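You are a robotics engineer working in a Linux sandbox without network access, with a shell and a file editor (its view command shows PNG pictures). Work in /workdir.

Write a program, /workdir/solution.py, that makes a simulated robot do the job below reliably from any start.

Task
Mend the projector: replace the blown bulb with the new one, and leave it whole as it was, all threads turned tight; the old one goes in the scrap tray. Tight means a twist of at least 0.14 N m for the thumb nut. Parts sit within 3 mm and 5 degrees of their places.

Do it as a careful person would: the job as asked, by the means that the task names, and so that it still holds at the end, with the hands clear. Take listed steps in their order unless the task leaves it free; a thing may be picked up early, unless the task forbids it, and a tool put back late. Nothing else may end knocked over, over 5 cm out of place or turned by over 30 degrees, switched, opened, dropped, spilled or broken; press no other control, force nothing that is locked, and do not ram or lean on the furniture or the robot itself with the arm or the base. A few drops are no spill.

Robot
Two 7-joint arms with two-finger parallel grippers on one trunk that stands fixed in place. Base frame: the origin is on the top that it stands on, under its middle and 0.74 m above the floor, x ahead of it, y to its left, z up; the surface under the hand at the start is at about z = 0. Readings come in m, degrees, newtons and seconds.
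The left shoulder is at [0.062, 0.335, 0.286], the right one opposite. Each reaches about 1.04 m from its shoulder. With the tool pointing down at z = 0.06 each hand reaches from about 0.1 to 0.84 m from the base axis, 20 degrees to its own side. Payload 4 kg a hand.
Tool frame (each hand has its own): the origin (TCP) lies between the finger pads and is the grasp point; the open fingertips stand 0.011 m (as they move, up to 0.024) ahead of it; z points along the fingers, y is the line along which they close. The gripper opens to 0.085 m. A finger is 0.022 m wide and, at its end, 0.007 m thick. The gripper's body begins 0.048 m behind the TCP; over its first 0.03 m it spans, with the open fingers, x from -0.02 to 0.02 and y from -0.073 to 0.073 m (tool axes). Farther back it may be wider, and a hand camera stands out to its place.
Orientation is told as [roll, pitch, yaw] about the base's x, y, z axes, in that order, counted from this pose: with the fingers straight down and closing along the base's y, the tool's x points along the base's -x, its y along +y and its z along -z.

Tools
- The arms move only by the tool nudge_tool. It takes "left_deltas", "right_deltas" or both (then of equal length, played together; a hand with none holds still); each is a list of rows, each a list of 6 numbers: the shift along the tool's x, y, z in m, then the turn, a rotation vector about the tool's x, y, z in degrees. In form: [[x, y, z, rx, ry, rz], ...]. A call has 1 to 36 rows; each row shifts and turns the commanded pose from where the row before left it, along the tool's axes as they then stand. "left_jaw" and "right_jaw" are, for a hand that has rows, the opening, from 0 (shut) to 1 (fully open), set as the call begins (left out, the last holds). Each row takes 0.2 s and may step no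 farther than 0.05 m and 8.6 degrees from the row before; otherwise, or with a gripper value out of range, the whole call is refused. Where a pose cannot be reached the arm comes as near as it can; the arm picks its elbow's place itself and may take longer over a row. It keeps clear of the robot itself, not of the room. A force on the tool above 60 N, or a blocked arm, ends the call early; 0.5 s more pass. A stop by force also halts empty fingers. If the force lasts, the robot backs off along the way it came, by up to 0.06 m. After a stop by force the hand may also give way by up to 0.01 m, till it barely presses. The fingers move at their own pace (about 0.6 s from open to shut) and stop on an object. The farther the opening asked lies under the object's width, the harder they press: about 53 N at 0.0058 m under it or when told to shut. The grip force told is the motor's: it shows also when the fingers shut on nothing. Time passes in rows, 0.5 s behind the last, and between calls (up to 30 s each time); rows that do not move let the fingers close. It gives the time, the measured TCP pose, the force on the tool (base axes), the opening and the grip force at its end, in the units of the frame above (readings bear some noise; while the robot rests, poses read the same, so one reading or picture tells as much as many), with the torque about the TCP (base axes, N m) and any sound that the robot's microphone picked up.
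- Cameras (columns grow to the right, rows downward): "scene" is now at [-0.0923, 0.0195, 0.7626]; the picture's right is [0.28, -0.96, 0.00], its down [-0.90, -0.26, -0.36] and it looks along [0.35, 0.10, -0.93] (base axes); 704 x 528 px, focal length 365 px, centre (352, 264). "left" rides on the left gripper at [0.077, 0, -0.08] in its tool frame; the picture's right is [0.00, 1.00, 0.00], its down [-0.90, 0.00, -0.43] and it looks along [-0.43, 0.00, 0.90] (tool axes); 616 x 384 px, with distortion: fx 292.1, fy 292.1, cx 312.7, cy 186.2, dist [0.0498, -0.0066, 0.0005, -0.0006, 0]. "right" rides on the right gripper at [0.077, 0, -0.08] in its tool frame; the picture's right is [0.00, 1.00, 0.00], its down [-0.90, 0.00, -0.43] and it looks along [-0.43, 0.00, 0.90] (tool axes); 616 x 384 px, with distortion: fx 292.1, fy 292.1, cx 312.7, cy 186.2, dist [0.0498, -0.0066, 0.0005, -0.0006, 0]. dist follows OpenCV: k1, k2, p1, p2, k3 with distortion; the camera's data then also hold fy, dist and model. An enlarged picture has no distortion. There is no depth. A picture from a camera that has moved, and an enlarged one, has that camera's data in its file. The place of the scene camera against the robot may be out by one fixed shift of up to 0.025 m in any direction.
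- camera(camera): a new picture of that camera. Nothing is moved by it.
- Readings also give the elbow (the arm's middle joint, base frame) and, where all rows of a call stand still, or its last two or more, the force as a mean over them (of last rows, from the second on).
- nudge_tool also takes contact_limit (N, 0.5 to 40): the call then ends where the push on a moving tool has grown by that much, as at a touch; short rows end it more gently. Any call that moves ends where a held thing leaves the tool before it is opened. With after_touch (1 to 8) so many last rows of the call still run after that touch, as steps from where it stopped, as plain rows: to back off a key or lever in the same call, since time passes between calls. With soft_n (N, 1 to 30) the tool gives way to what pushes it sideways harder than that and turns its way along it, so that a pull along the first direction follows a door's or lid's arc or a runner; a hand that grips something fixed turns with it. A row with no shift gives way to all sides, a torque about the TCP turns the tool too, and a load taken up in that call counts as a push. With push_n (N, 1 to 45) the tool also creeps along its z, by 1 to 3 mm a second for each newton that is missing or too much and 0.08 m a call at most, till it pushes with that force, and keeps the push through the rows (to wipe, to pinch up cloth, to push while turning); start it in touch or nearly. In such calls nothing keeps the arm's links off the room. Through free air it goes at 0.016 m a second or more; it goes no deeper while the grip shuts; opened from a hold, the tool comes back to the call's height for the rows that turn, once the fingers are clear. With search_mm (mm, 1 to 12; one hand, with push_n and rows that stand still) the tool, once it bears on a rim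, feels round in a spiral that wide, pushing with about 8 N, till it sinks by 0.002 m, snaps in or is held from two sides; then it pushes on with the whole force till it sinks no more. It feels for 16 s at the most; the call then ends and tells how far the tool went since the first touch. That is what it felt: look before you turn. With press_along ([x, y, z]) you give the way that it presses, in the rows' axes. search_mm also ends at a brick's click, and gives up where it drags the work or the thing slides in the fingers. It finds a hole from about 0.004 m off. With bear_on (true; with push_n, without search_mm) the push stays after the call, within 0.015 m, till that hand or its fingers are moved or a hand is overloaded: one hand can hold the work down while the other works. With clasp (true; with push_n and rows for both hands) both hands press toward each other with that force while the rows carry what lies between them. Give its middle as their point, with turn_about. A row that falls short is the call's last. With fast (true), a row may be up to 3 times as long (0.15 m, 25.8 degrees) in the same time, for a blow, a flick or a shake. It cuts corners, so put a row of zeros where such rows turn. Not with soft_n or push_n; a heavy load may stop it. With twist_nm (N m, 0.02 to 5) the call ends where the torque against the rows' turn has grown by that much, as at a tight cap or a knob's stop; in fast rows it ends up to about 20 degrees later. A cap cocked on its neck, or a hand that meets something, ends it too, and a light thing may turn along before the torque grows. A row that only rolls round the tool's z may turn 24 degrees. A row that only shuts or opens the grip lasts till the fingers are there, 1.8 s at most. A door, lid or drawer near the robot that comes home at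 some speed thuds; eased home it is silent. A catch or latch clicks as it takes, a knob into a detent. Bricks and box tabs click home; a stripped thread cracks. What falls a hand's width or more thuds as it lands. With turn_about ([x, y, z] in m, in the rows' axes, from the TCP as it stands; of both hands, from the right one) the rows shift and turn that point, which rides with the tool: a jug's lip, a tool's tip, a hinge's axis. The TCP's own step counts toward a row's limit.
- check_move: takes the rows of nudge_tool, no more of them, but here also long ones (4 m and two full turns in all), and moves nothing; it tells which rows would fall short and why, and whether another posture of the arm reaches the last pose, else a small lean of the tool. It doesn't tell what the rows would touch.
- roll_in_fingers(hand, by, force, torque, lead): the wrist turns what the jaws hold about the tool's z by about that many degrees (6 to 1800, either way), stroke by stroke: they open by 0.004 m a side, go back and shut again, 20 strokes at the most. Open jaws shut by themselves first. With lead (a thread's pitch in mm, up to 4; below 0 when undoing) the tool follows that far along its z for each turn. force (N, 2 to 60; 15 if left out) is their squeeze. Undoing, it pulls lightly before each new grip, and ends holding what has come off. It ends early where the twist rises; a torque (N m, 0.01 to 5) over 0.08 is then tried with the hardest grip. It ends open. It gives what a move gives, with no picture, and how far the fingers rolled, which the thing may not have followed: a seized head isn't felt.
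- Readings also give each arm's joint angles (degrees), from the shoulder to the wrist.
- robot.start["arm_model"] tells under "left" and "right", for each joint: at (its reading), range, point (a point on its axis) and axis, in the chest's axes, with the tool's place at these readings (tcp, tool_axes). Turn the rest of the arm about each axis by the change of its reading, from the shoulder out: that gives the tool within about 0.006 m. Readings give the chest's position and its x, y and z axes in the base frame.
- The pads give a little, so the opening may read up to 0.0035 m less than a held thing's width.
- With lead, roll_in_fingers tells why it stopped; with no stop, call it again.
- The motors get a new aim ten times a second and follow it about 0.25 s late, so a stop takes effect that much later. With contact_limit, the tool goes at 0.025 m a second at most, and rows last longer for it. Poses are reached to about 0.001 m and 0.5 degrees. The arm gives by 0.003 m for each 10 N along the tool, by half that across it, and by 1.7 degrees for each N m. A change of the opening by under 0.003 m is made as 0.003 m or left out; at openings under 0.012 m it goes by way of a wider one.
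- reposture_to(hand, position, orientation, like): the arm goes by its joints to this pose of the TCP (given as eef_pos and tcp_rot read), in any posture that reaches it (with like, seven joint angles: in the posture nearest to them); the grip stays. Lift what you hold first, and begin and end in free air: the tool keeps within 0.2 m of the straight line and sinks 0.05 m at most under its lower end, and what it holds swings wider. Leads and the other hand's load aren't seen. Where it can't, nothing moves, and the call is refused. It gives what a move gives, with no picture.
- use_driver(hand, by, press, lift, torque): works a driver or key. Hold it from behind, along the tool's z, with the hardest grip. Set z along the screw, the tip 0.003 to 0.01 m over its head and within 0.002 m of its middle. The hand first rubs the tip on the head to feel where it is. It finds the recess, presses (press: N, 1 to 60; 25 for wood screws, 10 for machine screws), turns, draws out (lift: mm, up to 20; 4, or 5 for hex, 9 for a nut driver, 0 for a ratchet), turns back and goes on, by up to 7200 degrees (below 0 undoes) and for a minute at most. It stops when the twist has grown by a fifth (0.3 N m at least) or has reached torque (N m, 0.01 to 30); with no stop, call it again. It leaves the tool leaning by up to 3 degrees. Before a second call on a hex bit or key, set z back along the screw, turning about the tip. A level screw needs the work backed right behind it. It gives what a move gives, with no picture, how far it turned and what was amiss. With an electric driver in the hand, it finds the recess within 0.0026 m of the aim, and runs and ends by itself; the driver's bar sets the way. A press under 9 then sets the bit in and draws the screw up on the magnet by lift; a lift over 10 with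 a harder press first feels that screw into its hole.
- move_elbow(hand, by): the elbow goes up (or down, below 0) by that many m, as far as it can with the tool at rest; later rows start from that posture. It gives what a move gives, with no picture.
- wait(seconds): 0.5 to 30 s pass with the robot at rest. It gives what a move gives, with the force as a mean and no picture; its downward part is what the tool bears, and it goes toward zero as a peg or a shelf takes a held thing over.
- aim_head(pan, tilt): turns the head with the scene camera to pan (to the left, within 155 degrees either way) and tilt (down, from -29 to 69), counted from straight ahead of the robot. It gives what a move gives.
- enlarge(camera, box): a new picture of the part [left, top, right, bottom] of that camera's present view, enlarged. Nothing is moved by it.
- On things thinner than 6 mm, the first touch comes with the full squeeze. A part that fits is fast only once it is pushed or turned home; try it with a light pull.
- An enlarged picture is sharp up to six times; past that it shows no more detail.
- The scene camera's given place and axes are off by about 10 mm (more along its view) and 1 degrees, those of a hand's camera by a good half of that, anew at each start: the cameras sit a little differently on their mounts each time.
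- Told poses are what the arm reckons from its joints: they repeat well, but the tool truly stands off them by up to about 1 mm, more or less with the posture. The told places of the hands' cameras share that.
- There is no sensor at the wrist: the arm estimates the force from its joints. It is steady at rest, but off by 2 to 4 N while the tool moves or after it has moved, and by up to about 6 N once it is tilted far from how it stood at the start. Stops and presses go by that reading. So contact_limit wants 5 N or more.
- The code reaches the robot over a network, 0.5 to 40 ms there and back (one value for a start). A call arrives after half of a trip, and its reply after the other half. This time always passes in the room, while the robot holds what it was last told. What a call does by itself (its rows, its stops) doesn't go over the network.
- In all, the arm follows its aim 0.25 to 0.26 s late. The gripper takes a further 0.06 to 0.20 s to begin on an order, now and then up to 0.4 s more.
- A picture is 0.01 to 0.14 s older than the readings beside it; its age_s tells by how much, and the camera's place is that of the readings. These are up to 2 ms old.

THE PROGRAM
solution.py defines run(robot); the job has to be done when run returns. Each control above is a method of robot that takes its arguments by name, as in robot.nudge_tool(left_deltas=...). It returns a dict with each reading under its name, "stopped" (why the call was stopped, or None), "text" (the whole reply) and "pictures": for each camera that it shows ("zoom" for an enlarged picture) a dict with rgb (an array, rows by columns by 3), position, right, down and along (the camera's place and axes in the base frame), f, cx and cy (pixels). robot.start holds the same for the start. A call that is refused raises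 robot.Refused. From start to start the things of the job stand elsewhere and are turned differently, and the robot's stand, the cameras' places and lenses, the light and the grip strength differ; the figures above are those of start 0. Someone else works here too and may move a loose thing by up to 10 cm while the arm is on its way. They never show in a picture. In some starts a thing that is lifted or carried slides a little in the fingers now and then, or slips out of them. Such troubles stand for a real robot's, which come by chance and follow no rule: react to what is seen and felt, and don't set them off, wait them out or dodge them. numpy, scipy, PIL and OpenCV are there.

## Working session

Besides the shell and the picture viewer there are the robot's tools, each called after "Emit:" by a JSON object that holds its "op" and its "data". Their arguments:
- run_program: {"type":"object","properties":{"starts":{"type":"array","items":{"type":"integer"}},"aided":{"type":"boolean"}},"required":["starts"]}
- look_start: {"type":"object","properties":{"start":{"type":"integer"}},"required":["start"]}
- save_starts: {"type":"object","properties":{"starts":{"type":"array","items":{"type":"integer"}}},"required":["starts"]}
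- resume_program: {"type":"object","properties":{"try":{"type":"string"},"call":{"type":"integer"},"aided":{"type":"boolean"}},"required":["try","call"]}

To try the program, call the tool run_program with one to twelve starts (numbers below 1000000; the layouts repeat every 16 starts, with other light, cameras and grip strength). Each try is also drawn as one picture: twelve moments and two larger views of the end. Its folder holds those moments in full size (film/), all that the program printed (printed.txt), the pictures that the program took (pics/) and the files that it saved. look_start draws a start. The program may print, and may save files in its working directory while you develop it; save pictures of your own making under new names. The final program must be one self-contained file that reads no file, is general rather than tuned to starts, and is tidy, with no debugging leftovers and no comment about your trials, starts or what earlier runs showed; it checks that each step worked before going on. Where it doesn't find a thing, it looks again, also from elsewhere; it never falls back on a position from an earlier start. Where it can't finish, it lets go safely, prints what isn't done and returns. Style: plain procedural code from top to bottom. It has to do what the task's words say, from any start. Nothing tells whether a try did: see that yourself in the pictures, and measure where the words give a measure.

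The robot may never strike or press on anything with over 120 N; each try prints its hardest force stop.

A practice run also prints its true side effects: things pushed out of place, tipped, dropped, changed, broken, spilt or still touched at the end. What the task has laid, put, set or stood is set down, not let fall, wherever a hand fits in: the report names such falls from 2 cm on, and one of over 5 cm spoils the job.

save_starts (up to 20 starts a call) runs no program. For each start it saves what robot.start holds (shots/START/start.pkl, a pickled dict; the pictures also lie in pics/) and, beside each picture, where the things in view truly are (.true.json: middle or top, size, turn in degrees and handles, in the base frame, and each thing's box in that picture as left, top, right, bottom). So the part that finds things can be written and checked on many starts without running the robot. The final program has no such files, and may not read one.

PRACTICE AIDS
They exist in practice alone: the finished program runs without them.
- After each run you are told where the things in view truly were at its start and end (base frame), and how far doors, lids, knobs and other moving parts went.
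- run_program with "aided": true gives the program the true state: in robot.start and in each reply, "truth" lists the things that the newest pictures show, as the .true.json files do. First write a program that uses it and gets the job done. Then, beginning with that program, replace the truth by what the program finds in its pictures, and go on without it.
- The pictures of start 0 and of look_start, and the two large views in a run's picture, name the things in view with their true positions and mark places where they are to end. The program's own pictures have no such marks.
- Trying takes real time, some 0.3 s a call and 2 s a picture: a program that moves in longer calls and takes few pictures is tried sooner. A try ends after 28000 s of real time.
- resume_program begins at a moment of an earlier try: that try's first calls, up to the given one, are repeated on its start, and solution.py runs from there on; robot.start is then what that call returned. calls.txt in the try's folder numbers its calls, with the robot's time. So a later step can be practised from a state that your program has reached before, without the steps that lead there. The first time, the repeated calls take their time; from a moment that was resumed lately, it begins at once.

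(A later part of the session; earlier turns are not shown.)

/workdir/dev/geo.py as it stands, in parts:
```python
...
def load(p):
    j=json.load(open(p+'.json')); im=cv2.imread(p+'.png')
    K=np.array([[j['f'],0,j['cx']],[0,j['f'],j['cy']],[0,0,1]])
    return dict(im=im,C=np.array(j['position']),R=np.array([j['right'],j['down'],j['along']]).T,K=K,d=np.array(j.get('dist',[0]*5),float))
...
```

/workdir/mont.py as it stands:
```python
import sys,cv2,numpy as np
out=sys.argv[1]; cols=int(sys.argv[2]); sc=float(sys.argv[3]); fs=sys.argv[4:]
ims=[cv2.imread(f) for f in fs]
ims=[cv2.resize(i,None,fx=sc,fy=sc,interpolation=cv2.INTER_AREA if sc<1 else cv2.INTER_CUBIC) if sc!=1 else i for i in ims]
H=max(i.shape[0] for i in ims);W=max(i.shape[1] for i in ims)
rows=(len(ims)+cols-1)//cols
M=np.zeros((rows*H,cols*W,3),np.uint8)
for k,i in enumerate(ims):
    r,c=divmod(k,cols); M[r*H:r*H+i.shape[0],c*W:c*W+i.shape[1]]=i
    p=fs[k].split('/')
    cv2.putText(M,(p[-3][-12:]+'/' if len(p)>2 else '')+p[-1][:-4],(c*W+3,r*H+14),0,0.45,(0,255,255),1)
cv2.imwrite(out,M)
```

View /workdir/pics/m1.png

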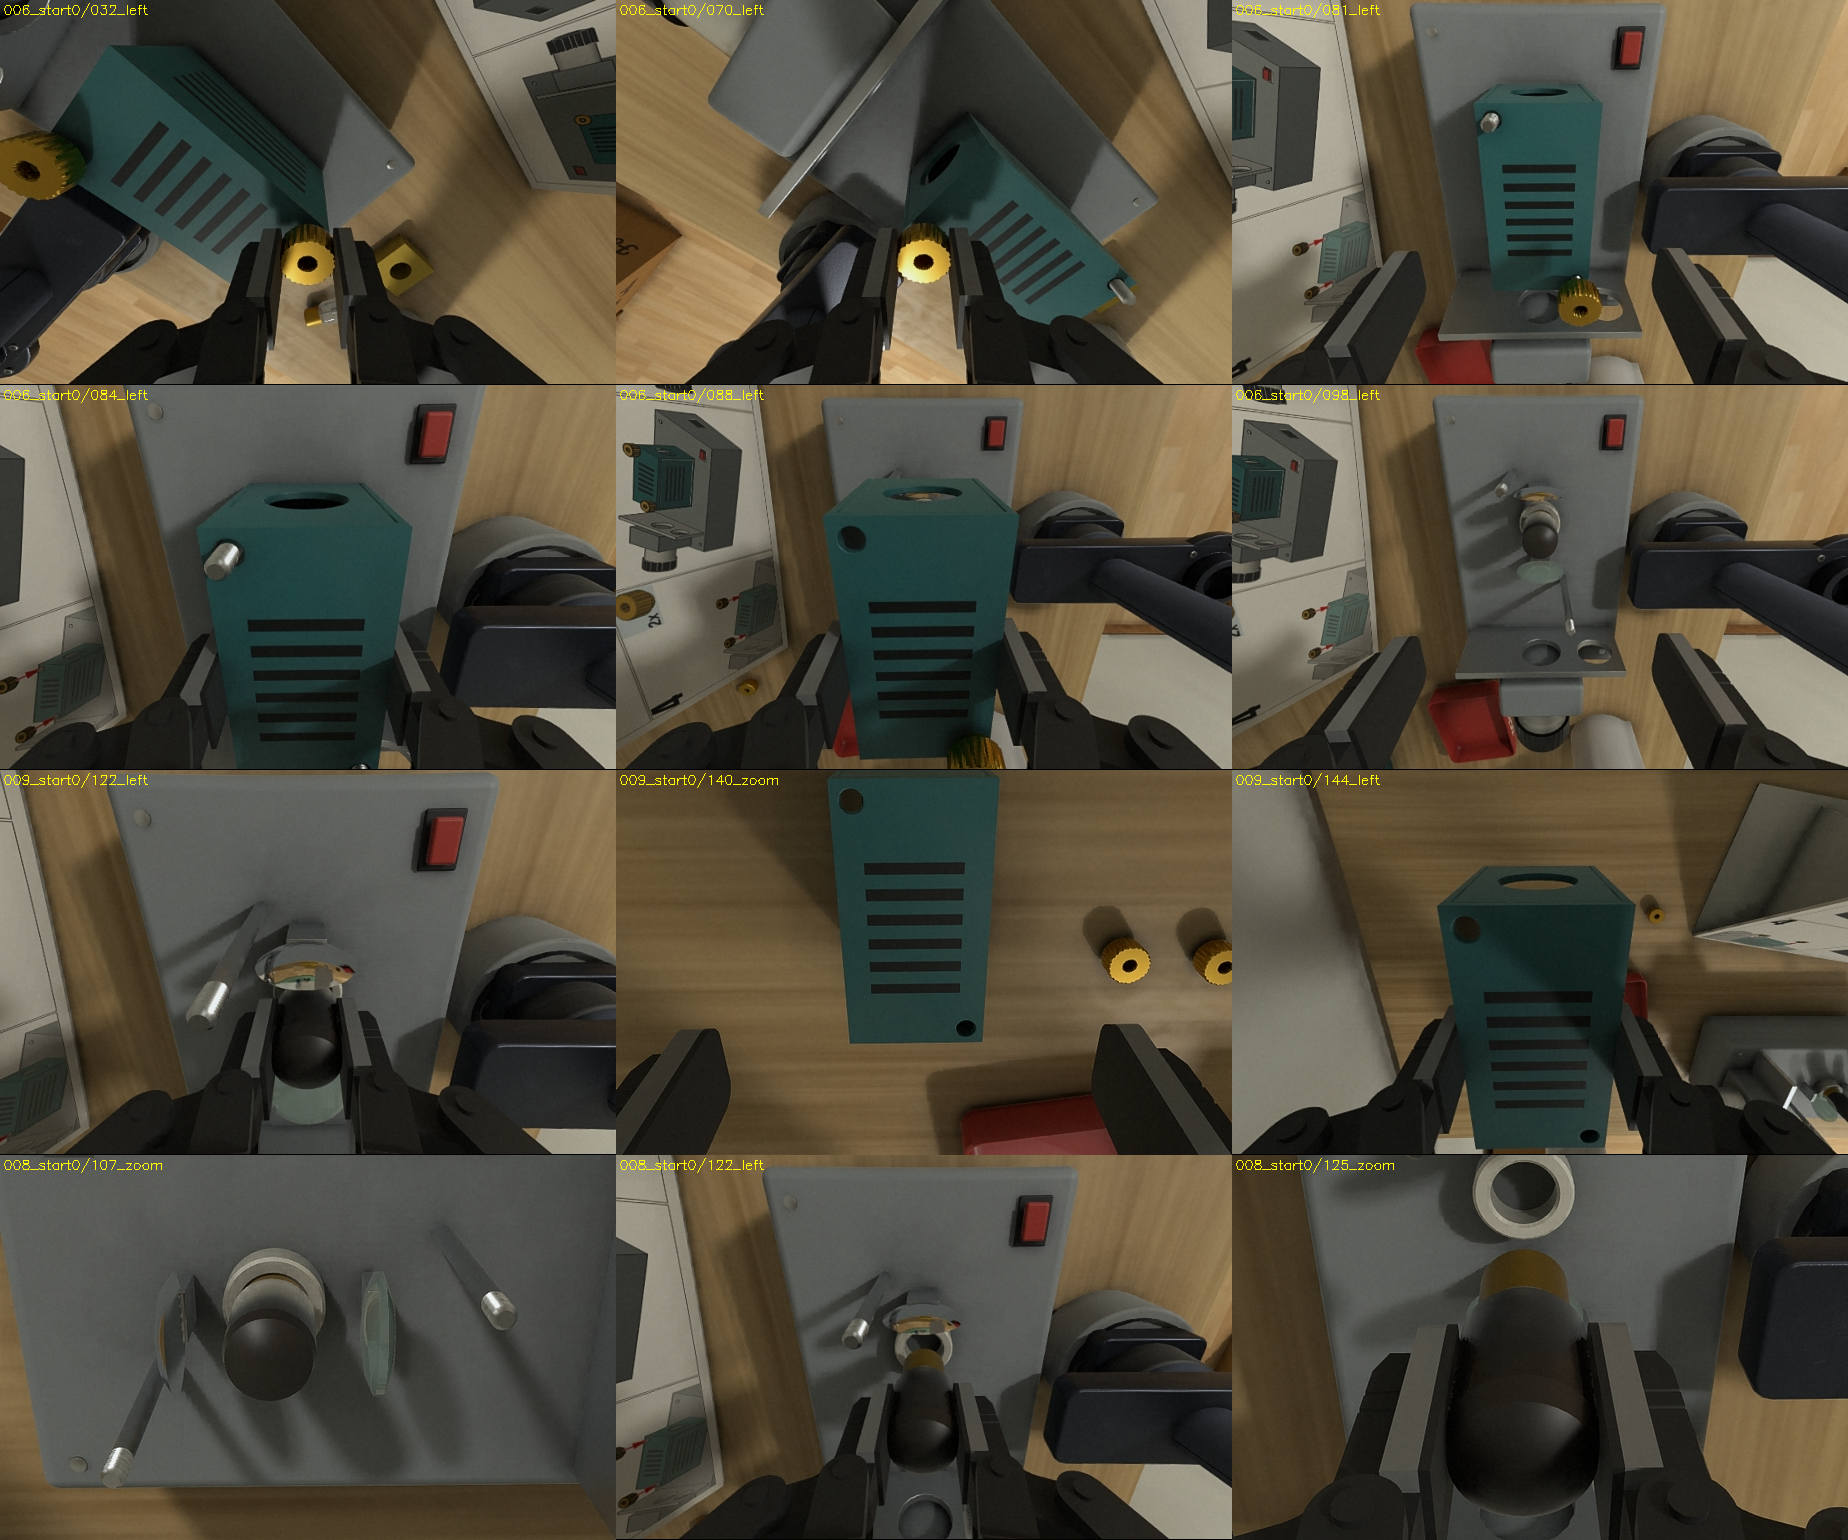

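```bash
cd /workdir; cat > dev/t_fk.py <<'E'
import pickle,numpy as np
from scipy.spatial.transform import Rotation as Rot
np.set_printoptions(precision=4,suppress=True)
def turn(a,d): return Rot.from_euler(a,d,degrees=True).as_matrix()
for s in range(16):
    st=pickle.load(open(f'shots/{s}/start.pkl','rb'))
    out=[]
    for h,sg in(('left',-1),('right',1)):
        q=st[h+'_joint angles']; m=st['arm_model'][h]
        sh=np.array(m['point'][1])+st['chest position']
        S=np.array([0.06,-sg*0.33,0.286])
        for s3 in(1,-1):
            R=turn('z',sg*q[0])@turn('y',q[1]); e=S+0.421*R[:,2]
            R=R@turn('z',s3*sg*q[2])@turn('y',q[3]); w=e+0.3145*R[:,2]
            R=R@turn('z',-sg*q[4])@turn('y',q[5])@turn('z',-sg*q[6])@np.diag([-1,-1,1.]); p=w+0.3095*R[:,2]
            out.append(np.linalg.norm(p-st[h+'_eef_pos']))
    print(s,st['chest position'],np.array(out),st['left_eef_pos'],st['right_eef_pos'],st['left_joint angles'][6],st['right_joint angles'][6])
print(st['arm_model']['left']); print([k for k in st]); print({k:(v if k!='rgb' else v.shape) for k,v in st['pictures']['left'].items()})
E
python3 dev/t_fk.py
```

```text
0 [-0.0001, 0.0001, 0.2859] [0.2549 0.0049 0.0003 0.0011] [0.3561, 0.1215, 0.3783] [0.3258, -0.1881, 0.4077] 142.0 152.1
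1 [0.0, 0.0001, 0.286] [0.2238 0.0039 0.0378 0.0024] [0.4211, 0.4148, 0.4041] [0.3729, 0.0558, 0.4435] -163.8 130.1
2 [0.0001, -0.0, 0.2858] [0.0824 0.0017 0.0565 0.0018] [0.327, 0.4341, 0.4467] [0.3756, 0.0228, 0.3919] -157.6 133.3
3 [0.0002, 0.0, 0.2858] [0.296  0.0058 0.1122 0.0027] [0.3518, 0.1331, 0.4003] [0.3372, -0.1666, 0.417] 143.2 149.4
4 [0.0, 0.0001, 0.2857] [0.0995 0.0024 0.0275 0.0014] [0.3358, 0.1691, 0.4326] [0.3327, -0.1756, 0.4169] 149.8 150.6
5 [0.0, -0.0001, 0.2857] [0.0095 0.0015 0.0034 0.002 ] [0.3614, 0.4054, 0.4172] [0.4595, 0.0188, 0.3794] -165.6 139.0
6 [-0.0, 0.0, 0.2859] [0.175  0.0039 0.2445 0.0055] [0.3371, 0.1669, 0.4103] [0.3438, -0.1527, 0.3913] 149.3 146.7
7 [-0.0, -0.0001, 0.2858] [0.031  0.0016 0.3562 0.0096] [0.364, 0.0951, 0.4329] [0.2895, -0.2399, 0.4385] 142.0 140.6
8 [-0.0, -0.0, 0.2858] [0.1187 0.0027 0.0175 0.001 ] [0.3335, 0.4293, 0.4238] [0.3759, 0.0117, 0.4421] -159.0 133.3
9 [-0.0001, -0.0, 0.286] [0.2697 0.0047 0.0201 0.0016] [0.3677, 0.5554, 0.3821] [0.4578, 0.0434, 0.3677] -139.7 136.5
10 [-0.0001, -0.0, 0.2858] [0.1538 0.0027 0.0053 0.0014] [0.3338, 0.5187, 0.4017] [0.3691, 0.0728, 0.4111] -144.6 127.3
11 [-0.0001, 0.0, 0.2859] [0.3743 0.0064 0.0043 0.0013] [0.4243, 0.5008, 0.3687] [0.373, 0.0478, 0.3191] -148.0 129.9
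12 [-0.0001, -0.0001, 0.286] [0.0224 0.0014 0.6437 0.0142] [0.3549, 0.1249, 0.4475] [0.4053, -0.2172, 0.4001] 145.2 146.0
13 [-0.0001, -0.0002, 0.2857] [0.2869 0.0054 0.0045 0.0016] [0.3891, 0.4918, 0.3832] [0.3763, 0.0035, 0.3192] -150.2 133.6
14 [-0.0, 0.0001, 0.286] [0.1202 0.0033 0.0283 0.0019] [0.3251, 0.4353, 0.4274] [0.3711, 0.0602, 0.319] -157.0 129.5
15 [0.0001, 0.0, 0.2859] [0.2463 0.0046 0.0123 0.0016] [0.3613, 0.1043, 0.3554] [0.3296, -0.1813, 0.4062] 139.9 151.4
{'at': [20.53, 9.81, -19.66, 87.39, 3.46, 83.4, 139.89], 'range': [[-175.0, 175.0], [-126.0, 126.0], [-175.0, 175.0], [2.0, 145.0], [-175.0, 175.0], [-117.0, 117.0], [-175.0, 175.0]], 'point': [[0.06, 0.33, -0.1283], [0.0619, 0.335, 0.0], [0.0977, 0.3284, 0.2073], [0.1272, 0.311, 0.415], [0.281, 0.1722, 0.3913], [0.3611, 0.1039, 0.3791], [0.3612, 0.1042, 0.2116]], 'axis': [[0.0, 0.0, -1.0], [0.3508, 0.9365, 0.0], [0.1596, -0.0598, 0.9854], [0.6408, 0.7656, -0.0573], [0.7574, -0.6426, -0.1154], [0.6472, 0.7623, 0.0026], [0.0014, 0.0023, -1.0]], 'slides': [False, False, False, False, False, False, False], 'tcp': [0.3614, 0.1045, 0.0696], 'tool_axes': [[-1.0, 0.0038, -0.0014], [0.0038, 1.0, 0.0023], [0.0014, 0.0023, -1.0]]}
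['stopped', 'text', 'clock', 'left_eef_pos', 'left_tcp_rot', 'left_wrist_force', 'left_moment', 'left_gripper_width', 'left_grasp_force', 'left_joint angles', 'left_elbow', 'right_eef_pos', 'right_tcp_rot', 'right_wrist_force', 'right_moment', 'right_gripper_width', 'right_grasp_force', 'right_joint angles', 'right_elbow', 'chest position', 'chest axes', 'head pan, tilt', 'pictures', 'arm_model']
{'position': array([0.2843, 0.1054, 0.4349]), 'right': array([0.004 , 1.    , 0.0016]), 'down': array([ 0.9016, -0.0043,  0.4325]), 'along': array([ 0.4325, -0.0004, -0.9016]), 'f': 292.1, 'cx': 312.7, 'cy': 186.2, 'fy': 292.1, 'dist': array([ 0.0498, -0.0066,  0.0005, -0.0006,  0.    ]), 'model': 'radial', 'age_s': 0.112, 'rgb': (384, 616, 3)}
```

```bash
cd /workdir; cat > dev/a_motion.py <<'E'
"""Mend the projector: nuts off, hood off, old bulb to the tray, new bulb in, hood on, nuts tight.

Lengths are in m, angles in degrees, and poses are 4 x 4 matrices in the base frame.
A step that goes wrong raises RuntimeError; it is then begun again from a fresh look.
"""
import itertools

import cv2
import numpy as np
from scipy.optimize import least_squares
from scipy.spatial.transform import Rotation

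# ----------------------------------------------------------------------------- poses

FINGERS_DOWN = np.diag([1.0, -1.0, -1.0, 1.0])
HALF_TURN = np.diag([-1.0, -1.0, 1.0, 1.0])


def shift(x=0.0, y=0.0, z=0.0):
    pose = np.eye(4)
    pose[:3, 3] = x, y, z
    return pose


def turn(axis, degrees):
    i, j = {"x": (1, 2), "y": (2, 0), "z": (0, 1)}[axis]
    cos, sin = np.cos(np.radians(degrees)), np.sin(np.radians(degrees))
    pose = np.eye(4)
    pose[i, i], pose[i, j], pose[j, i], pose[j, j] = cos, -sin, sin, cos
    return pose


def step(row):
    """The pose change of a row: a shift, then a rotation vector."""
    pose = shift(*row[:3])
    pose[:3, :3] = cv2.Rodrigues(np.radians(np.array(row[3:], float)))[0]
    return pose


def row_between(first, second):
    change = np.linalg.inv(first) @ second
    return np.r_[change[:3, 3], Rotation.from_matrix(change[:3, :3]).as_rotvec(degrees=True)]


def apply(pose, points):
    return np.asarray(points) @ pose[:3, :3].T + pose[:3, 3]


def bearing(vector):
    return np.degrees(np.arctan2(vector[1], vector[0]))


def distance(first, second):
    return np.linalg.norm(first[:3, 3] - second[:3, 3])


def raised(pose, height):
    return shift(z=height) @ pose


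def tool_pose(point, heading, lean=0.0):
    """Fingers down at a point, the camera toward the heading; a lean above 0 lowers the camera."""
    return shift(*point) @ turn("z", heading) @ turn("y", lean) @ FINGERS_DOWN


# ----------------------------------------------------------------------------- the arms

SIDE = {"left": 1, "right": -1}
UPPER_ARM, FOREARM, WRIST_TO_TCP = 0.421, 0.3145, 0.3095
JOINT_LIMITS = np.array([170, 120, 170, 142, 170, 113, 170])
FULL_OPENING = 0.085

rig = {}
things = {}


def shoulder(hand):
    return np.array([0.06, 0.33 * SIDE[hand], 0.286])


def other(hand):
    return "left" if hand == "right" else "right"


def outward(hand, point):
    """The heading at which the last joint is in the middle of its range."""
    return bearing(np.asarray(point)[:2] - shoulder(hand)[:2])


def links(hand, joints):
    """Elbow, wrist and tool pose at these joint angles."""
    side = SIDE[hand]
    elbow = (shift(*shoulder(hand)) @ turn("z", -side * joints[0]) @ turn("y", joints[1])
             @ shift(z=UPPER_ARM))
    wrist = elbow @ turn("z", side * joints[2]) @ turn("y", joints[3]) @ shift(z=FOREARM)
    tool = (wrist @ turn("z", side * joints[4]) @ turn("y", joints[5]) @ turn("z", side * joints[6])
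            @ shift(z=WRIST_TO_TCP) @ HALF_TURN)
    return elbow[:3, 3], wrist[:3, 3], tool


def posture(hand, pose, like=np.zeros(7)):
    """Joint angles for a tool pose with the elbow straight up, or None if it is out of reach."""
    span = pose[:3, 3] - WRIST_TO_TCP * pose[:3, 2] - shoulder(hand)
    length = np.linalg.norm(span)
    if not 0.2 < length < UPPER_ARM + FOREARM - 0.015 or np.hypot(span[0], span[1]) < 0.1:
        return None
    bend = np.arccos((length ** 2 - UPPER_ARM ** 2 - FOREARM ** 2) / (2 * UPPER_ARM * FOREARM))
    tip = np.arccos(span[2] / length) - np.arcsin(FOREARM * np.sin(bend) / length)
    swing, tip, bend = bearing(span), np.degrees(tip), np.degrees(bend)
    hand_turn = (turn("z", swing) @ turn("y", tip + bend)).T @ pose @ HALF_TURN
    options = []
    for flip in (0, 180):
        roll = (bearing(hand_turn[:3, 2]) + flip + 180) % 360 - 180
        rest = turn("z", -roll) @ hand_turn
        pitch = np.degrees(np.arctan2(rest[0, 2], rest[2, 2]))
        spin = bearing((turn("y", -pitch) @ rest)[:3, 0])
        side = SIDE[hand]
        joints = np.array([-side * swing, tip, 0, bend, side * roll, pitch, side * spin])
        if abs(swing) < 125 and (np.abs(joints) < JOINT_LIMITS).all():
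            options.append(joints)
    return min(options, key=lambda q: abs(q[4]) + 0.5 * abs(q[4] - like[4]), default=None)


def fingertip(width):
    """How far the fingertips stand ahead of the TCP at this opening."""
    return np.sqrt(0.0572 ** 2 - (width / 2 - 0.005) ** 2) - 0.0328


def finger_balls(width):
    """Balls (x, y, z, radius) in the tool frame that cover both fingers."""
    pad, tip = width / 2, fingertip(width)
    quarter = [(0.0075, pad + 0.0035, tip - 0.0035, 0.005), (0.0075, pad + 0.0035, tip - 0.012, 0.005),
               (0.0075, pad + 0.005, tip - 0.022, 0.007), (0.0065, pad + 0.01, tip - 0.036, 0.011),
               (0.0065, pad + 0.0255, tip - 0.051, 0.011), (0.013, pad + 0.006, tip - 0.048, 0.011),
               (0.005, pad / 2 + 0.04, -0.056, 0.016), (0.004, 0.054, -0.078, 0.02)]
    return np.array([(a * x, b * y, z, r) for x, y, z, r in quarter for a in (1, -1) for b in (1, -1)])


HAND_BALLS = np.array([
    (0, 0.02, -0.073, 0.029), (0, -0.02, -0.073, 0.029), (0, 0, -0.11, 0.048), (0, 0, -0.15, 0.052),
    (-0.04, 0, -0.107, 0.033), (0.072, 0.01, -0.092, 0.031), (0.072, -0.01, -0.092, 0.031),
    (0.048, 0.025, -0.175, 0.036), (0.048, -0.025, -0.175, 0.036), (0, 0, -0.2, 0.058),
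    (0, 0, -0.25, 0.06), (0, 0, -0.31, 0.068)])
MAST_BALLS = np.array([(-0.01 - 0.105 * t, 0, 0.13 + 0.47 * t, 0.03) for t in np.linspace(-0.1, 1.1, 20)]
                      + [(-0.11, 0, 0.76, 0.1)])
NO_BALLS = np.zeros((0, 4))


def placed(pose, balls):
    return np.c_[apply(pose, balls[:, :3]), balls[:, 3]]


def rod(start, end, radius, count):
    return np.c_[np.linspace(start, end, count), np.full(count, radius)]


def column_balls(hand):
    return rod(shoulder(hand) * [1, 1, 0], shoulder(hand), 0.056, 8)


def arm_balls(hand, joints):
    elbow, wrist, _ = links(hand, joints)
    return np.r_[rod(shoulder(hand), elbow, 0.068, 8), rod(elbow, wrist, 0.064, 6)]


def robot_balls(hand):
    """Balls that cover one whole arm as it stands."""
    gripper = np.r_[HAND_BALLS, finger_balls(reading(hand, "gripper_width"))]
    return np.r_[column_balls(hand), arm_balls(hand, reading(hand, "joint angles")),
                 placed(measured(hand), gripper)]


# ----------------------------------------------------------------------------- commands


def command(name, **arguments):
    reply = getattr(rig["robot"], name)(**arguments)
    if "clock" in reply:
        rig["now"] = reply
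    return reply


def reading(hand, name):
    return np.array(rig["now"][hand + "_" + name])


def measured(hand):
    pose = shift(*reading(hand, "eef_pos"))
    angles = Rotation.from_euler("xyz", reading(hand, "tcp_rot"), degrees=True)
    pose[:3, :3] = angles.as_matrix() @ np.diag([-1.0, 1.0, -1.0])
    return pose


def aim(hand):
    """The pose that the hand was last told to take."""
    return rig["aim"][hand]


def rows_through(hand, poses):
    """Rows from the present aim through these poses, as finely rounded as the robot takes them."""
    rows, at = [], aim(hand)
    for pose in poses:
        row = row_between(at, pose)
        rows.append(np.r_[row[:3].round(4), row[3:].round(1)].tolist())
        at = at @ step(rows[-1])
    return rows, at


def stopped_as_asked(hand, reply):
    """True for a stop by a touch or a twist that was asked for; any other stop is a trouble."""
    why = reply["stopped"] or ("out of reach" if "out of reach" in reply["text"] else None)
    if why:
        rig["aim"][hand] = measured(hand)
        if "asked" not in why:
            raise RuntimeError("the %s hand stopped: %s" % (hand, why))
    return bool(why)


def play(hand, poses, width=None, **limits):
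    """Move through the poses, a row each. Returns whether one of the limits ended the move."""
    for first in range(0, len(poses), 36):
        rows, end = rows_through(hand, poses[first:first + 36])
        arguments = {hand + "_deltas": rows, **limits}
        if width is not None:
            arguments[hand + "_jaw"] = float(np.clip(width / FULL_OPENING, 0, 1))
        reply = command("nudge_tool", **arguments)
        rig["aim"][hand] = end
        if stopped_as_asked(hand, reply):
            return True
    return False


def line(first, second, stride=0.03, sweep=8.0):
    row = row_between(first, second)
    count = int(np.ceil(max(1, np.linalg.norm(row[:3]) / stride, np.linalg.norm(row[3:]) / sweep)))
    return [first @ step(row * (i + 1) / count) for i in range(count)]


def move(hand, pose, width=None, stride=0.03, **limits):
    return play(hand, line(aim(hand), pose, stride), width, **limits)


def set_jaws(hand, width):
    play(hand, [aim(hand)], width)
    return float(reading(hand, "gripper_width"))


def spin(hand, degrees, advance=0.0, width=None, per_row=12.0, **limits):
    """Turn about the tool's z while advancing along it; the jaws are set before the turn."""
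    count = int(np.ceil(abs(degrees) / per_row))
    parts = np.arange(0 if width is not None else 1, count + 1) / count
    poses = [aim(hand) @ shift(z=advance * part) @ turn("z", degrees * part) for part in parts]
    return play(hand, poses, width, **limits)


def reposture(hand, pose, joints):
    """Go to a pose by the joints. Returns False if the robot refuses."""
    angles = Rotation.from_matrix(pose[:3, :3] @ np.diag([-1.0, 1.0, -1.0])).as_euler("xyz", degrees=True)
    try:
        reply = command("reposture_to", hand=hand, position=pose[:3, 3].round(4).tolist(),
                        orientation=angles.round(2).tolist(), like=joints.round(1).tolist())
    except rig["robot"].Refused:
        return False
    rig["aim"][hand] = pose
    stopped_as_asked(hand, reply)
    return True


def park_pose(hand):
    return tool_pose([0.34, 0.33 * SIDE[hand], 0.45], 0)


E
cat > dev/x_collect.py <<'E'
def tr(reply, name):
    return [t for t in reply['truth'] if t['name'] == name]
def note(hand, tag):
    print(tag, rig['now']['clock'], hand, reading(hand,'eef_pos'), reading(hand,'tcp_rot'), reading(hand,'joint angles').astype(int), 'err', (row_between(aim(hand), measured(hand))*[1e3,1e3,1e3,1,1,1]).round(1))
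def run(robot):
    import json
    rig.update(robot=robot, now=robot.start)
    rig['aim'] = {h: measured(h) for h in SIDE}
    for h in SIDE:
        p = park_pose(h)
        print(reposture(h, p, posture(h, p))); note(h, 'park')
    command('aim_head', pan=0, tilt=69)
    T = {}
    for c in ('scene', 'left', 'right'):
        r = command('camera', camera=c)
        for t in r['truth']: T[t['name']] = t
    print({k: v.get('centre') for k, v in T.items()})
    hood = np.array(T['lamp hood']['centre'])
    main = 'left' if hood[1] < -0.025 else 'right'
    def hop(h, p):
        top = max(aim(h)[2,3], p[2,3], 0.33)
        move(h, raised(aim(h), top - aim(h)[2,3]))
        b = raised(p, top - p[2,3])
        q = posture(h, b)
        if q is None or posture(h,p) is None: print('no ik'); return False
        if not reposture(h, b, q): print('refused'); return False
        note(h,'hop')
        move(h, p); note(h, 'hover'); return True
    for h in (main,):
        c = [hood[0], hood[1], 0.235]
        if hop(h, tool_pose(c, outward(h, c) + 120)):
            command('camera', camera=h)
            for k in range(2):
                spin(h, 120); note(h, 'spin'); command('camera', camera=h)
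            move(h, raised(aim(h), 0.08)); command('camera', camera=h)
            spin(h, -180); command('camera', camera=h)
        for name, z in (('new bulb', 0.16), ('scrap tray', 0.2)):
            if name in T:
                c = np.array(T[name]['centre']); c[2] = z
                if np.linalg.norm(c[:2] - shoulder(other(h))[:2]) < 0.17 or np.linalg.norm(c[:2]) < 0.17 or np.linalg.norm(c[:2]-hood[:2])<0.16: c[2] = 0.22
                if np.linalg.norm(c[:2] - shoulder(other(h))[:2]) < 0.13: continue
                try:
                    if hop(h, tool_pose(c, outward(h, c) + (150 if name == 'new bulb' else 0)*SIDE[h]*-1)):
                        command('camera', camera=h)
                except RuntimeError as e: print(e)
        hop(h, park_pose(h))
E
cat dev/a_motion.py dev/x_collect.py > solution.py; cat > dev/t_ik.py <<'E'
exec(open('dev/a_motion.py').read())
import time
rng=np.random.default_rng(0); n=0; t=time.time(); worst=0
for i in range(3000):
    h=['left','right'][i%2]
    P=tool_pose(rng.uniform([0,-.4,0],[.5,.4,.4]),rng.uniform(-180,180),rng.uniform(-50,50))
    q=posture(h,P)
    if q is not None:
        n+=1; worst=max(worst,np.abs(links(h,q)[2]-P).max())
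print(n,worst,time.time()-t)
print([round(fingertip(w),4) for w in (0,.022,.054,.085)])
for h in SIDE: print(posture(h,park_pose(h)))
print(posture('left',tool_pose([0.15,-0.035,.235],outward('left',[0.15,-0.035])+120)))
E
python3 dev/t_ik.py
```

```text
2011 7.494005416219807e-16 0.33123040199279785
[np.float64(0.0242), np.float64(0.0241), np.float64(0.02), np.float64(0.0104)]
[-0.         -4.07335692  0.         84.26733143  0.         99.80602548
  0.        ]
[ 0.         -4.07335692  0.         84.26733143 -0.         99.80602548
 -0.        ]
[  76.14858099   13.71029638    0.          104.88050462    0.
   61.40919899 -120.        ]
```

Emit:
{"op": "run_program", "data": {"starts": [1,3,8,12], "aided": true}}

```text
start 1: the program ran to its end; ended at 55 s after 25 calls; force stops 0; side effects: none; picture: runs/012_start1/film.png
truly, at the start (base frame, m): lamp hood middle [0.15, 0.135, 0.113], turned 90.0 degrees; new bulb middle [0.283, 0.121, 0.013], turned -54.0 degrees; thumb nut middle [0.17, 0.09, 0.155], turned 90.0 degrees; thumb nut middle [0.13, 0.18, 0.155], turned 90.0 degrees; proj scrap top [0.161, -0.178, 0.004], turned 95.0 degrees
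truly, at the end (base frame, m): lamp hood middle [0.15, 0.135, 0.113], turned 90.0 degrees; new bulb middle [0.283, 0.121, 0.013], turned -54.0 degrees; thumb nut middle [0.17, 0.09, 0.155], turned 90.0 degrees; thumb nut middle [0.13, 0.18, 0.155], turned 90.0 degrees; proj scrap top [0.161, -0.178, 0.004], turned 95.0 degrees
True
park 9.0 left [0.3401 0.3299 0.4496] [-1.000e-01  0.000e+00 -1.798e+02] [ 6 -4  6 84  0 99  0] err [ 0.1  0.1  0.4  0.1 -0.  -0.2]
True
park 16.2 right [ 0.3402 -0.3298  0.45  ] [-2.000e-01 -1.000e-01 -1.798e+02] [  0  -4   0  84   0 100   0] err [ 0.2 -0.2  0.   0.2 -0.1 -0.2]
{'lamp hood': [0.15, 0.135, 0.113], 'new bulb': [0.283, 0.121, 0.013], 'thumb nut': [0.13, 0.18, 0.155], 'proj scrap': None}
hop 24.9 right [0.1499 0.1346 0.4501] [ 0.   0.  18.9] [ 77  24  -3  49   1 106 119] err [ 0.2 -0.3 -0.1  0.   0.   0.1]
hover 27.0 right [0.1501 0.1353 0.2341] [ 0.   0.1 18.9] [ 76  26  -4  86   2  67 118] err [-0.2  0.3  0.9 -0.   0.1  0.1]
spin 29.6 right [0.1495 0.1355 0.235 ] [-2.000e-01 -1.000e-01 -1.011e+02] [ 93  26  22  87 -10  68   9] err [ 0.4 -0.6  0.   0.2 -0.1  0.1]
spin 32.1 right [0.1494 0.135  0.2353] [ -0.2   0.  138.9] [112  32  54  88 -27  73 -95] err [-0.5  0.4 -0.3  0.2  0.   0.1]
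hop 42.5 right [0.2835 0.1206 0.3297] [-0.1 -0.1 33.7] [ 62  26  -2  67   1  85 149] err [-0.2 -0.6  0.3  0.1 -0.1 -0. ]
hover 43.8 right [0.2833 0.1207 0.2194] [-0.2  0.  33.8] [ 63  30   0  82   0  67 149] err [-0.1 -0.4  0.6  0.2 -0.  -0.1]
hop 54.2 right [ 0.3402 -0.3303  0.45  ] [   0.     0.2 -179.8] [ 0 -4  0 84  0 99  0] err [ 0.2  0.3  0.   0.   0.2 -0.2]
hover 54.9 right [ 0.3403 -0.3302  0.4498] [ 1.000e-01  2.000e-01 -1.798e+02] [ 0 -4  0 84  0 99  0] err [ 0.3  0.2  0.2 -0.1  0.2 -0.2]

start 3: the program ran to its end; ended at 66 s after 29 calls; force stops 0; side effects: none; picture: runs/012_start3/film.png
truly, at the start (base frame, m): lamp hood middle [0.15, -0.035, 0.113], turned -90.0 degrees; new bulb middle [0.234, -0.215, 0.013], turned -104.0 degrees; thumb nut middle [0.13, 0.01, 0.155], turned -90.0 degrees; thumb nut middle [0.17, -0.08, 0.155], turned -90.0 degrees; proj scrap top [0.276, 0.303, 0.004], turned -79.0 degrees; leaflet middle [0.431, -0.133, 0.133], turned -103.0 degrees; slide projector middle [0.15, 0.014, 0.08], turned -90.0 degrees; scrap tray middle [0.276, 0.303, 0.014], turned -79.0 degrees
truly, at the end (base frame, m): lamp hood middle [0.15, -0.035, 0.113], turned -90.0 degrees; new bulb middle [0.234, -0.215, 0.013], turned -104.0 degrees; thumb nut middle [0.13, 0.01, 0.155], turned -90.0 degrees; thumb nut middle [0.17, -0.08, 0.155], turned -90.0 degrees; proj scrap top [0.276, 0.303, 0.004], turned -79.0 degrees; leaflet middle [0.431, -0.133, 0.133], turned -103.0 degrees; scrap tray middle [0.276, 0.303, 0.014], turned -79.0 degrees
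True
park 7.9 left [0.3399 0.3301 0.4499] [0.000e+00 1.000e-01 1.799e+02] [-5 -4 -4 84  0 99  0] err [-0.1 -0.1  0.1 -0.   0.1  0.1]
True
park 16.1 right [ 0.3398 -0.3301  0.45  ] [ 1.0e-01  1.0e-01 -1.8e+02] [ 2 -4  2 84  0 99  0] err [-0.2  0.1  0.  -0.1  0.1  0. ]
{'lamp hood': [0.15, -0.035, 0.113], 'new bulb': [0.234, -0.215, 0.013], 'thumb nut': [0.17, -0.08, 0.155], 'proj scrap': None, 'leaflet': [0.431, -0.133, 0.133], 'scrap tray': [0.276, 0.303, 0.014]}
hop 24.8 left [ 0.1501 -0.0352  0.4502] [ 0.000e+00  1.000e-01 -1.363e+02] [  73    9   -3   70    0  100 -120] err [-0.1  0.2 -0.2 -0.   0.1  0.2]
hover 26.9 left [ 0.1498 -0.0351  0.2348] [-1.000e-01  1.000e-01 -1.363e+02] [  74   13   -2  104    0   61 -120] err [-0.2 -0.1  0.2  0.1  0.1  0.2]
spin 29.4 left [ 0.1495 -0.0347  0.2351] [-1.000e-01 -2.000e-01  1.037e+02] [ 57  15 -23 104   7  62  -7] err [-0.4  0.4 -0.1  0.1 -0.2  0.2]
spin 31.9 left [ 0.1503 -0.0356  0.2356] [  0.2   0.  -16.2] [ 39  20 -47 103  16  63 102] err [-0.5 -0.5 -0.6 -0.2 -0.   0.1]
hop 48.4 left [ 0.2336 -0.2147  0.3303] [  0.3   0.  -42.1] [ 70  38  -4  47   2  94 148] err [ 0.5 -0.  -0.3 -0.3  0.  -0.2]
hover 50.1 left [ 0.2344 -0.2147  0.1591] [  0.2   0.1 -42. ] [ 70  42  -2  71   2  66 148] err [-0.1  0.5  0.9 -0.2  0.1 -0.3]
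hop 59.9 left [0.2763 0.303  0.3296] [1.000e-01 1.000e-01 1.728e+02] [  7 -12   0 113   0  79   0] err [ 0.3 -0.   0.4 -0.1  0.1  0.1]
hover 61.5 left [0.276  0.3031 0.1996] [1.000e-01 0.000e+00 1.728e+02] [  6  -3   0 132   0  51   0] err [-0.  -0.1  0.4 -0.1 -0.   0.1]
hop 64.8 left [0.34   0.3303 0.4495] [  0.2  -0.3 179.9] [  3  -4   3  84   0 100   0] err [ 0.  -0.3  0.5 -0.2 -0.3  0.1]
hover 65.5 left [0.3398 0.3302 0.4498] [ 1.000e-01 -1.000e-01  1.799e+02] [ 3 -4  3 84  0 99  0] err [-0.2 -0.2  0.2 -0.1 -0.1  0.1]

start 8: the program ran to its end; ended at 40 s after 14 calls; force stops 0; side effects: none; picture: runs/012_start8/film.png
truly, at the start (base frame, m): lamp hood middle [0.2, 0.185, 0.113], turned 90.0 degrees; new bulb middle [0.319, 0.08, 0.013], turned -147.0 degrees; thumb nut middle [0.22, 0.14, 0.155], turned 90.0 degrees; thumb nut middle [0.18, 0.23, 0.155], turned 90.0 degrees; proj scrap top [0.23, -0.156, 0.004], turned 116.0 degrees; bulb holder middle [0.21, 0.395, 0.009], turned 90.0 degrees
truly, at the end (base frame, m): lamp hood middle [0.2, 0.185, 0.113], turned 90.0 degrees; new bulb middle [0.319, 0.08, 0.013], turned -147.0 degrees; thumb nut middle [0.22, 0.14, 0.155], turned 90.0 degrees; thumb nut middle [0.18, 0.23, 0.155], turned 90.0 degrees; proj scrap top [0.23, -0.156, 0.004], turned 116.0 degrees
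True
park 8.7 left [0.3396 0.3302 0.4499] [-1.0e-01 -1.0e-01 -1.8e+02] [ -6  -3  -5  84   0 100   0] err [-0.4 -0.2  0.1  0.1 -0.1  0. ]
True
park 16.1 right [ 0.3398 -0.3295  0.4501] [  0.    0.  179.8] [ 0 -4  0 84  0 99  0] err [-0.2 -0.5 -0.1  0.   0.   0.2]
{'lamp hood': [0.2, 0.185, 0.113], 'new bulb': [0.319, 0.08, 0.013], 'thumb nut': [0.18, 0.23, 0.155], 'proj scrap': None}
no ik
hop 27.1 right [0.3188 0.08   0.4502] [-0.1 -0.2 27.5] [ 56  26  -3  46   1 107 148] err [ 0.2  0.1 -0.2  0.1 -0.2  0.2]
hover 29.2 right [0.3191 0.0802 0.2191] [-0.1 -0.1 27.5] [ 54  28  -4  85   2  65 147] err [-0.2  0.1  0.9  0.1 -0.1  0.2]
hop 39.6 right [ 0.34   -0.33    0.4499] [  -0.2    0.  -179.9] [ 0 -4  0 84  0 99  0] err [ 0.   0.   0.1  0.2 -0.  -0.1]
hover 40.3 right [ 0.34   -0.3299  0.4499] [  -0.2    0.  -179.9] [ 0 -4  0 84  0 99  0] err [ 0.  -0.1  0.1  0.2 -0.  -0.1]

start 12: the program ran to its end; ended at 61 s after 25 calls; force stops 0; side effects: none; picture: runs/012_start12/film.png
truly, at the start (base frame, m): lamp hood middle [0.15, -0.035, 0.113], turned -90.0 degrees; new bulb middle [0.126, -0.183, 0.013], turned 13.0 degrees; thumb nut middle [0.13, 0.01, 0.155], turned -90.0 degrees; thumb nut middle [0.17, -0.08, 0.155], turned -90.0 degrees; proj scrap top [0.202, 0.254, 0.004], turned -93.0 degrees; leaflet middle [0.47, 0.09, 0.133], turned -86.0 degrees
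truly, at the end (base frame, m): lamp hood middle [0.15, -0.035, 0.113], turned -90.0 degrees; new bulb middle [0.126, -0.183, 0.013], turned 13.0 degrees; thumb nut middle [0.13, 0.01, 0.155], turned -90.0 degrees; thumb nut middle [0.17, -0.08, 0.155], turned -90.0 degrees; proj scrap top [0.202, 0.254, 0.004], turned -93.0 degrees
True
park 8.0 left [0.3402 0.3303 0.4501] [-1.000e-01  0.000e+00  1.798e+02] [ 3 -4  2 84  0 99  0] err [ 0.2 -0.3 -0.1  0.1  0.   0.2]
True
park 16.0 right [ 0.3396 -0.3299  0.4497] [ 1.0e-01 -1.0e-01 -1.8e+02] [ -6  -3  -5  84   0 100   0] err [-0.4 -0.1  0.3 -0.1 -0.1 -0. ]
{'lamp hood': [0.15, -0.035, 0.113], 'new bulb': [0.126, -0.183, 0.013], 'thumb nut': [0.17, -0.08, 0.155], 'proj scrap': None}
hop 24.7 left [ 0.1496 -0.0347  0.4497] [   0.     0.2 -136. ] [  73    9   -3   70    0  100 -120] err [-0.1 -0.5  0.3  0.   0.2 -0.1]
hover 26.9 left [ 0.1502 -0.0353  0.235 ] [   0.     0.2 -136. ] [  74   13   -2  104    0   61 -120] err [-0.1  0.4  0.   0.   0.2 -0.1]
spin 29.4 left [ 0.1506 -0.0348  0.235 ] [-1.000e-01 -1.000e-01  1.037e+02] [ 57  15 -23 104   7  62  -7] err [-0.1 -0.6  0.   0.1 -0.1  0.2]
spin 32.0 left [ 0.1501 -0.0352  0.2349] [ -0.2  -0.3 -16.3] [ 39  19 -48 103  16  63 102] err [-0.2 -0.2  0.1  0.2 -0.3  0.2]
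hop 48.6 left [ 0.1262 -0.1826  0.3294] [  0.1   0.  -52.6] [ 81  28  -1  63   0  87 149] err [ 0.2  0.4  0.6 -0.1  0.  -0.1]
hover 50.0 left [ 0.1256 -0.1823  0.2203] [  0.2   0.  -52.6] [ 82  32  -1  78   0  69 149] err [ 0.8  0.1 -0.3 -0.2  0.  -0.1]
hop 60.4 left [0.3404 0.3303 0.45  ] [-1.000e-01  2.000e-01  1.799e+02] [ 1 -4  1 84  0 99  0] err [ 0.4 -0.3  0.   0.1  0.2  0.1]
hover 61.1 left [0.3405 0.3302 0.4498] [-1.000e-01  1.000e-01  1.798e+02] [ 1 -4  1 84  0 99  0] err [ 0.5 -0.2  0.2  0.1  0.1  0.2]
```

```bash
cd /workdir; ls runs/012_start3/pics | grep png | tr '\n' ' '; python3 mont.py pics/m1.png 3 0.9 $(for s in 1 3 8 12; do ls runs/012_start$s/pics/*.png | grep -v /000_ | head -3; done)
```

```text
000_left.png 000_right.png 000_scene.png 006_scene.png 007_left.png 008_right.png 013_left.png 015_left.png 018_left.png 020_left.png 022_left.png 028_left.png 033_left.png 
```

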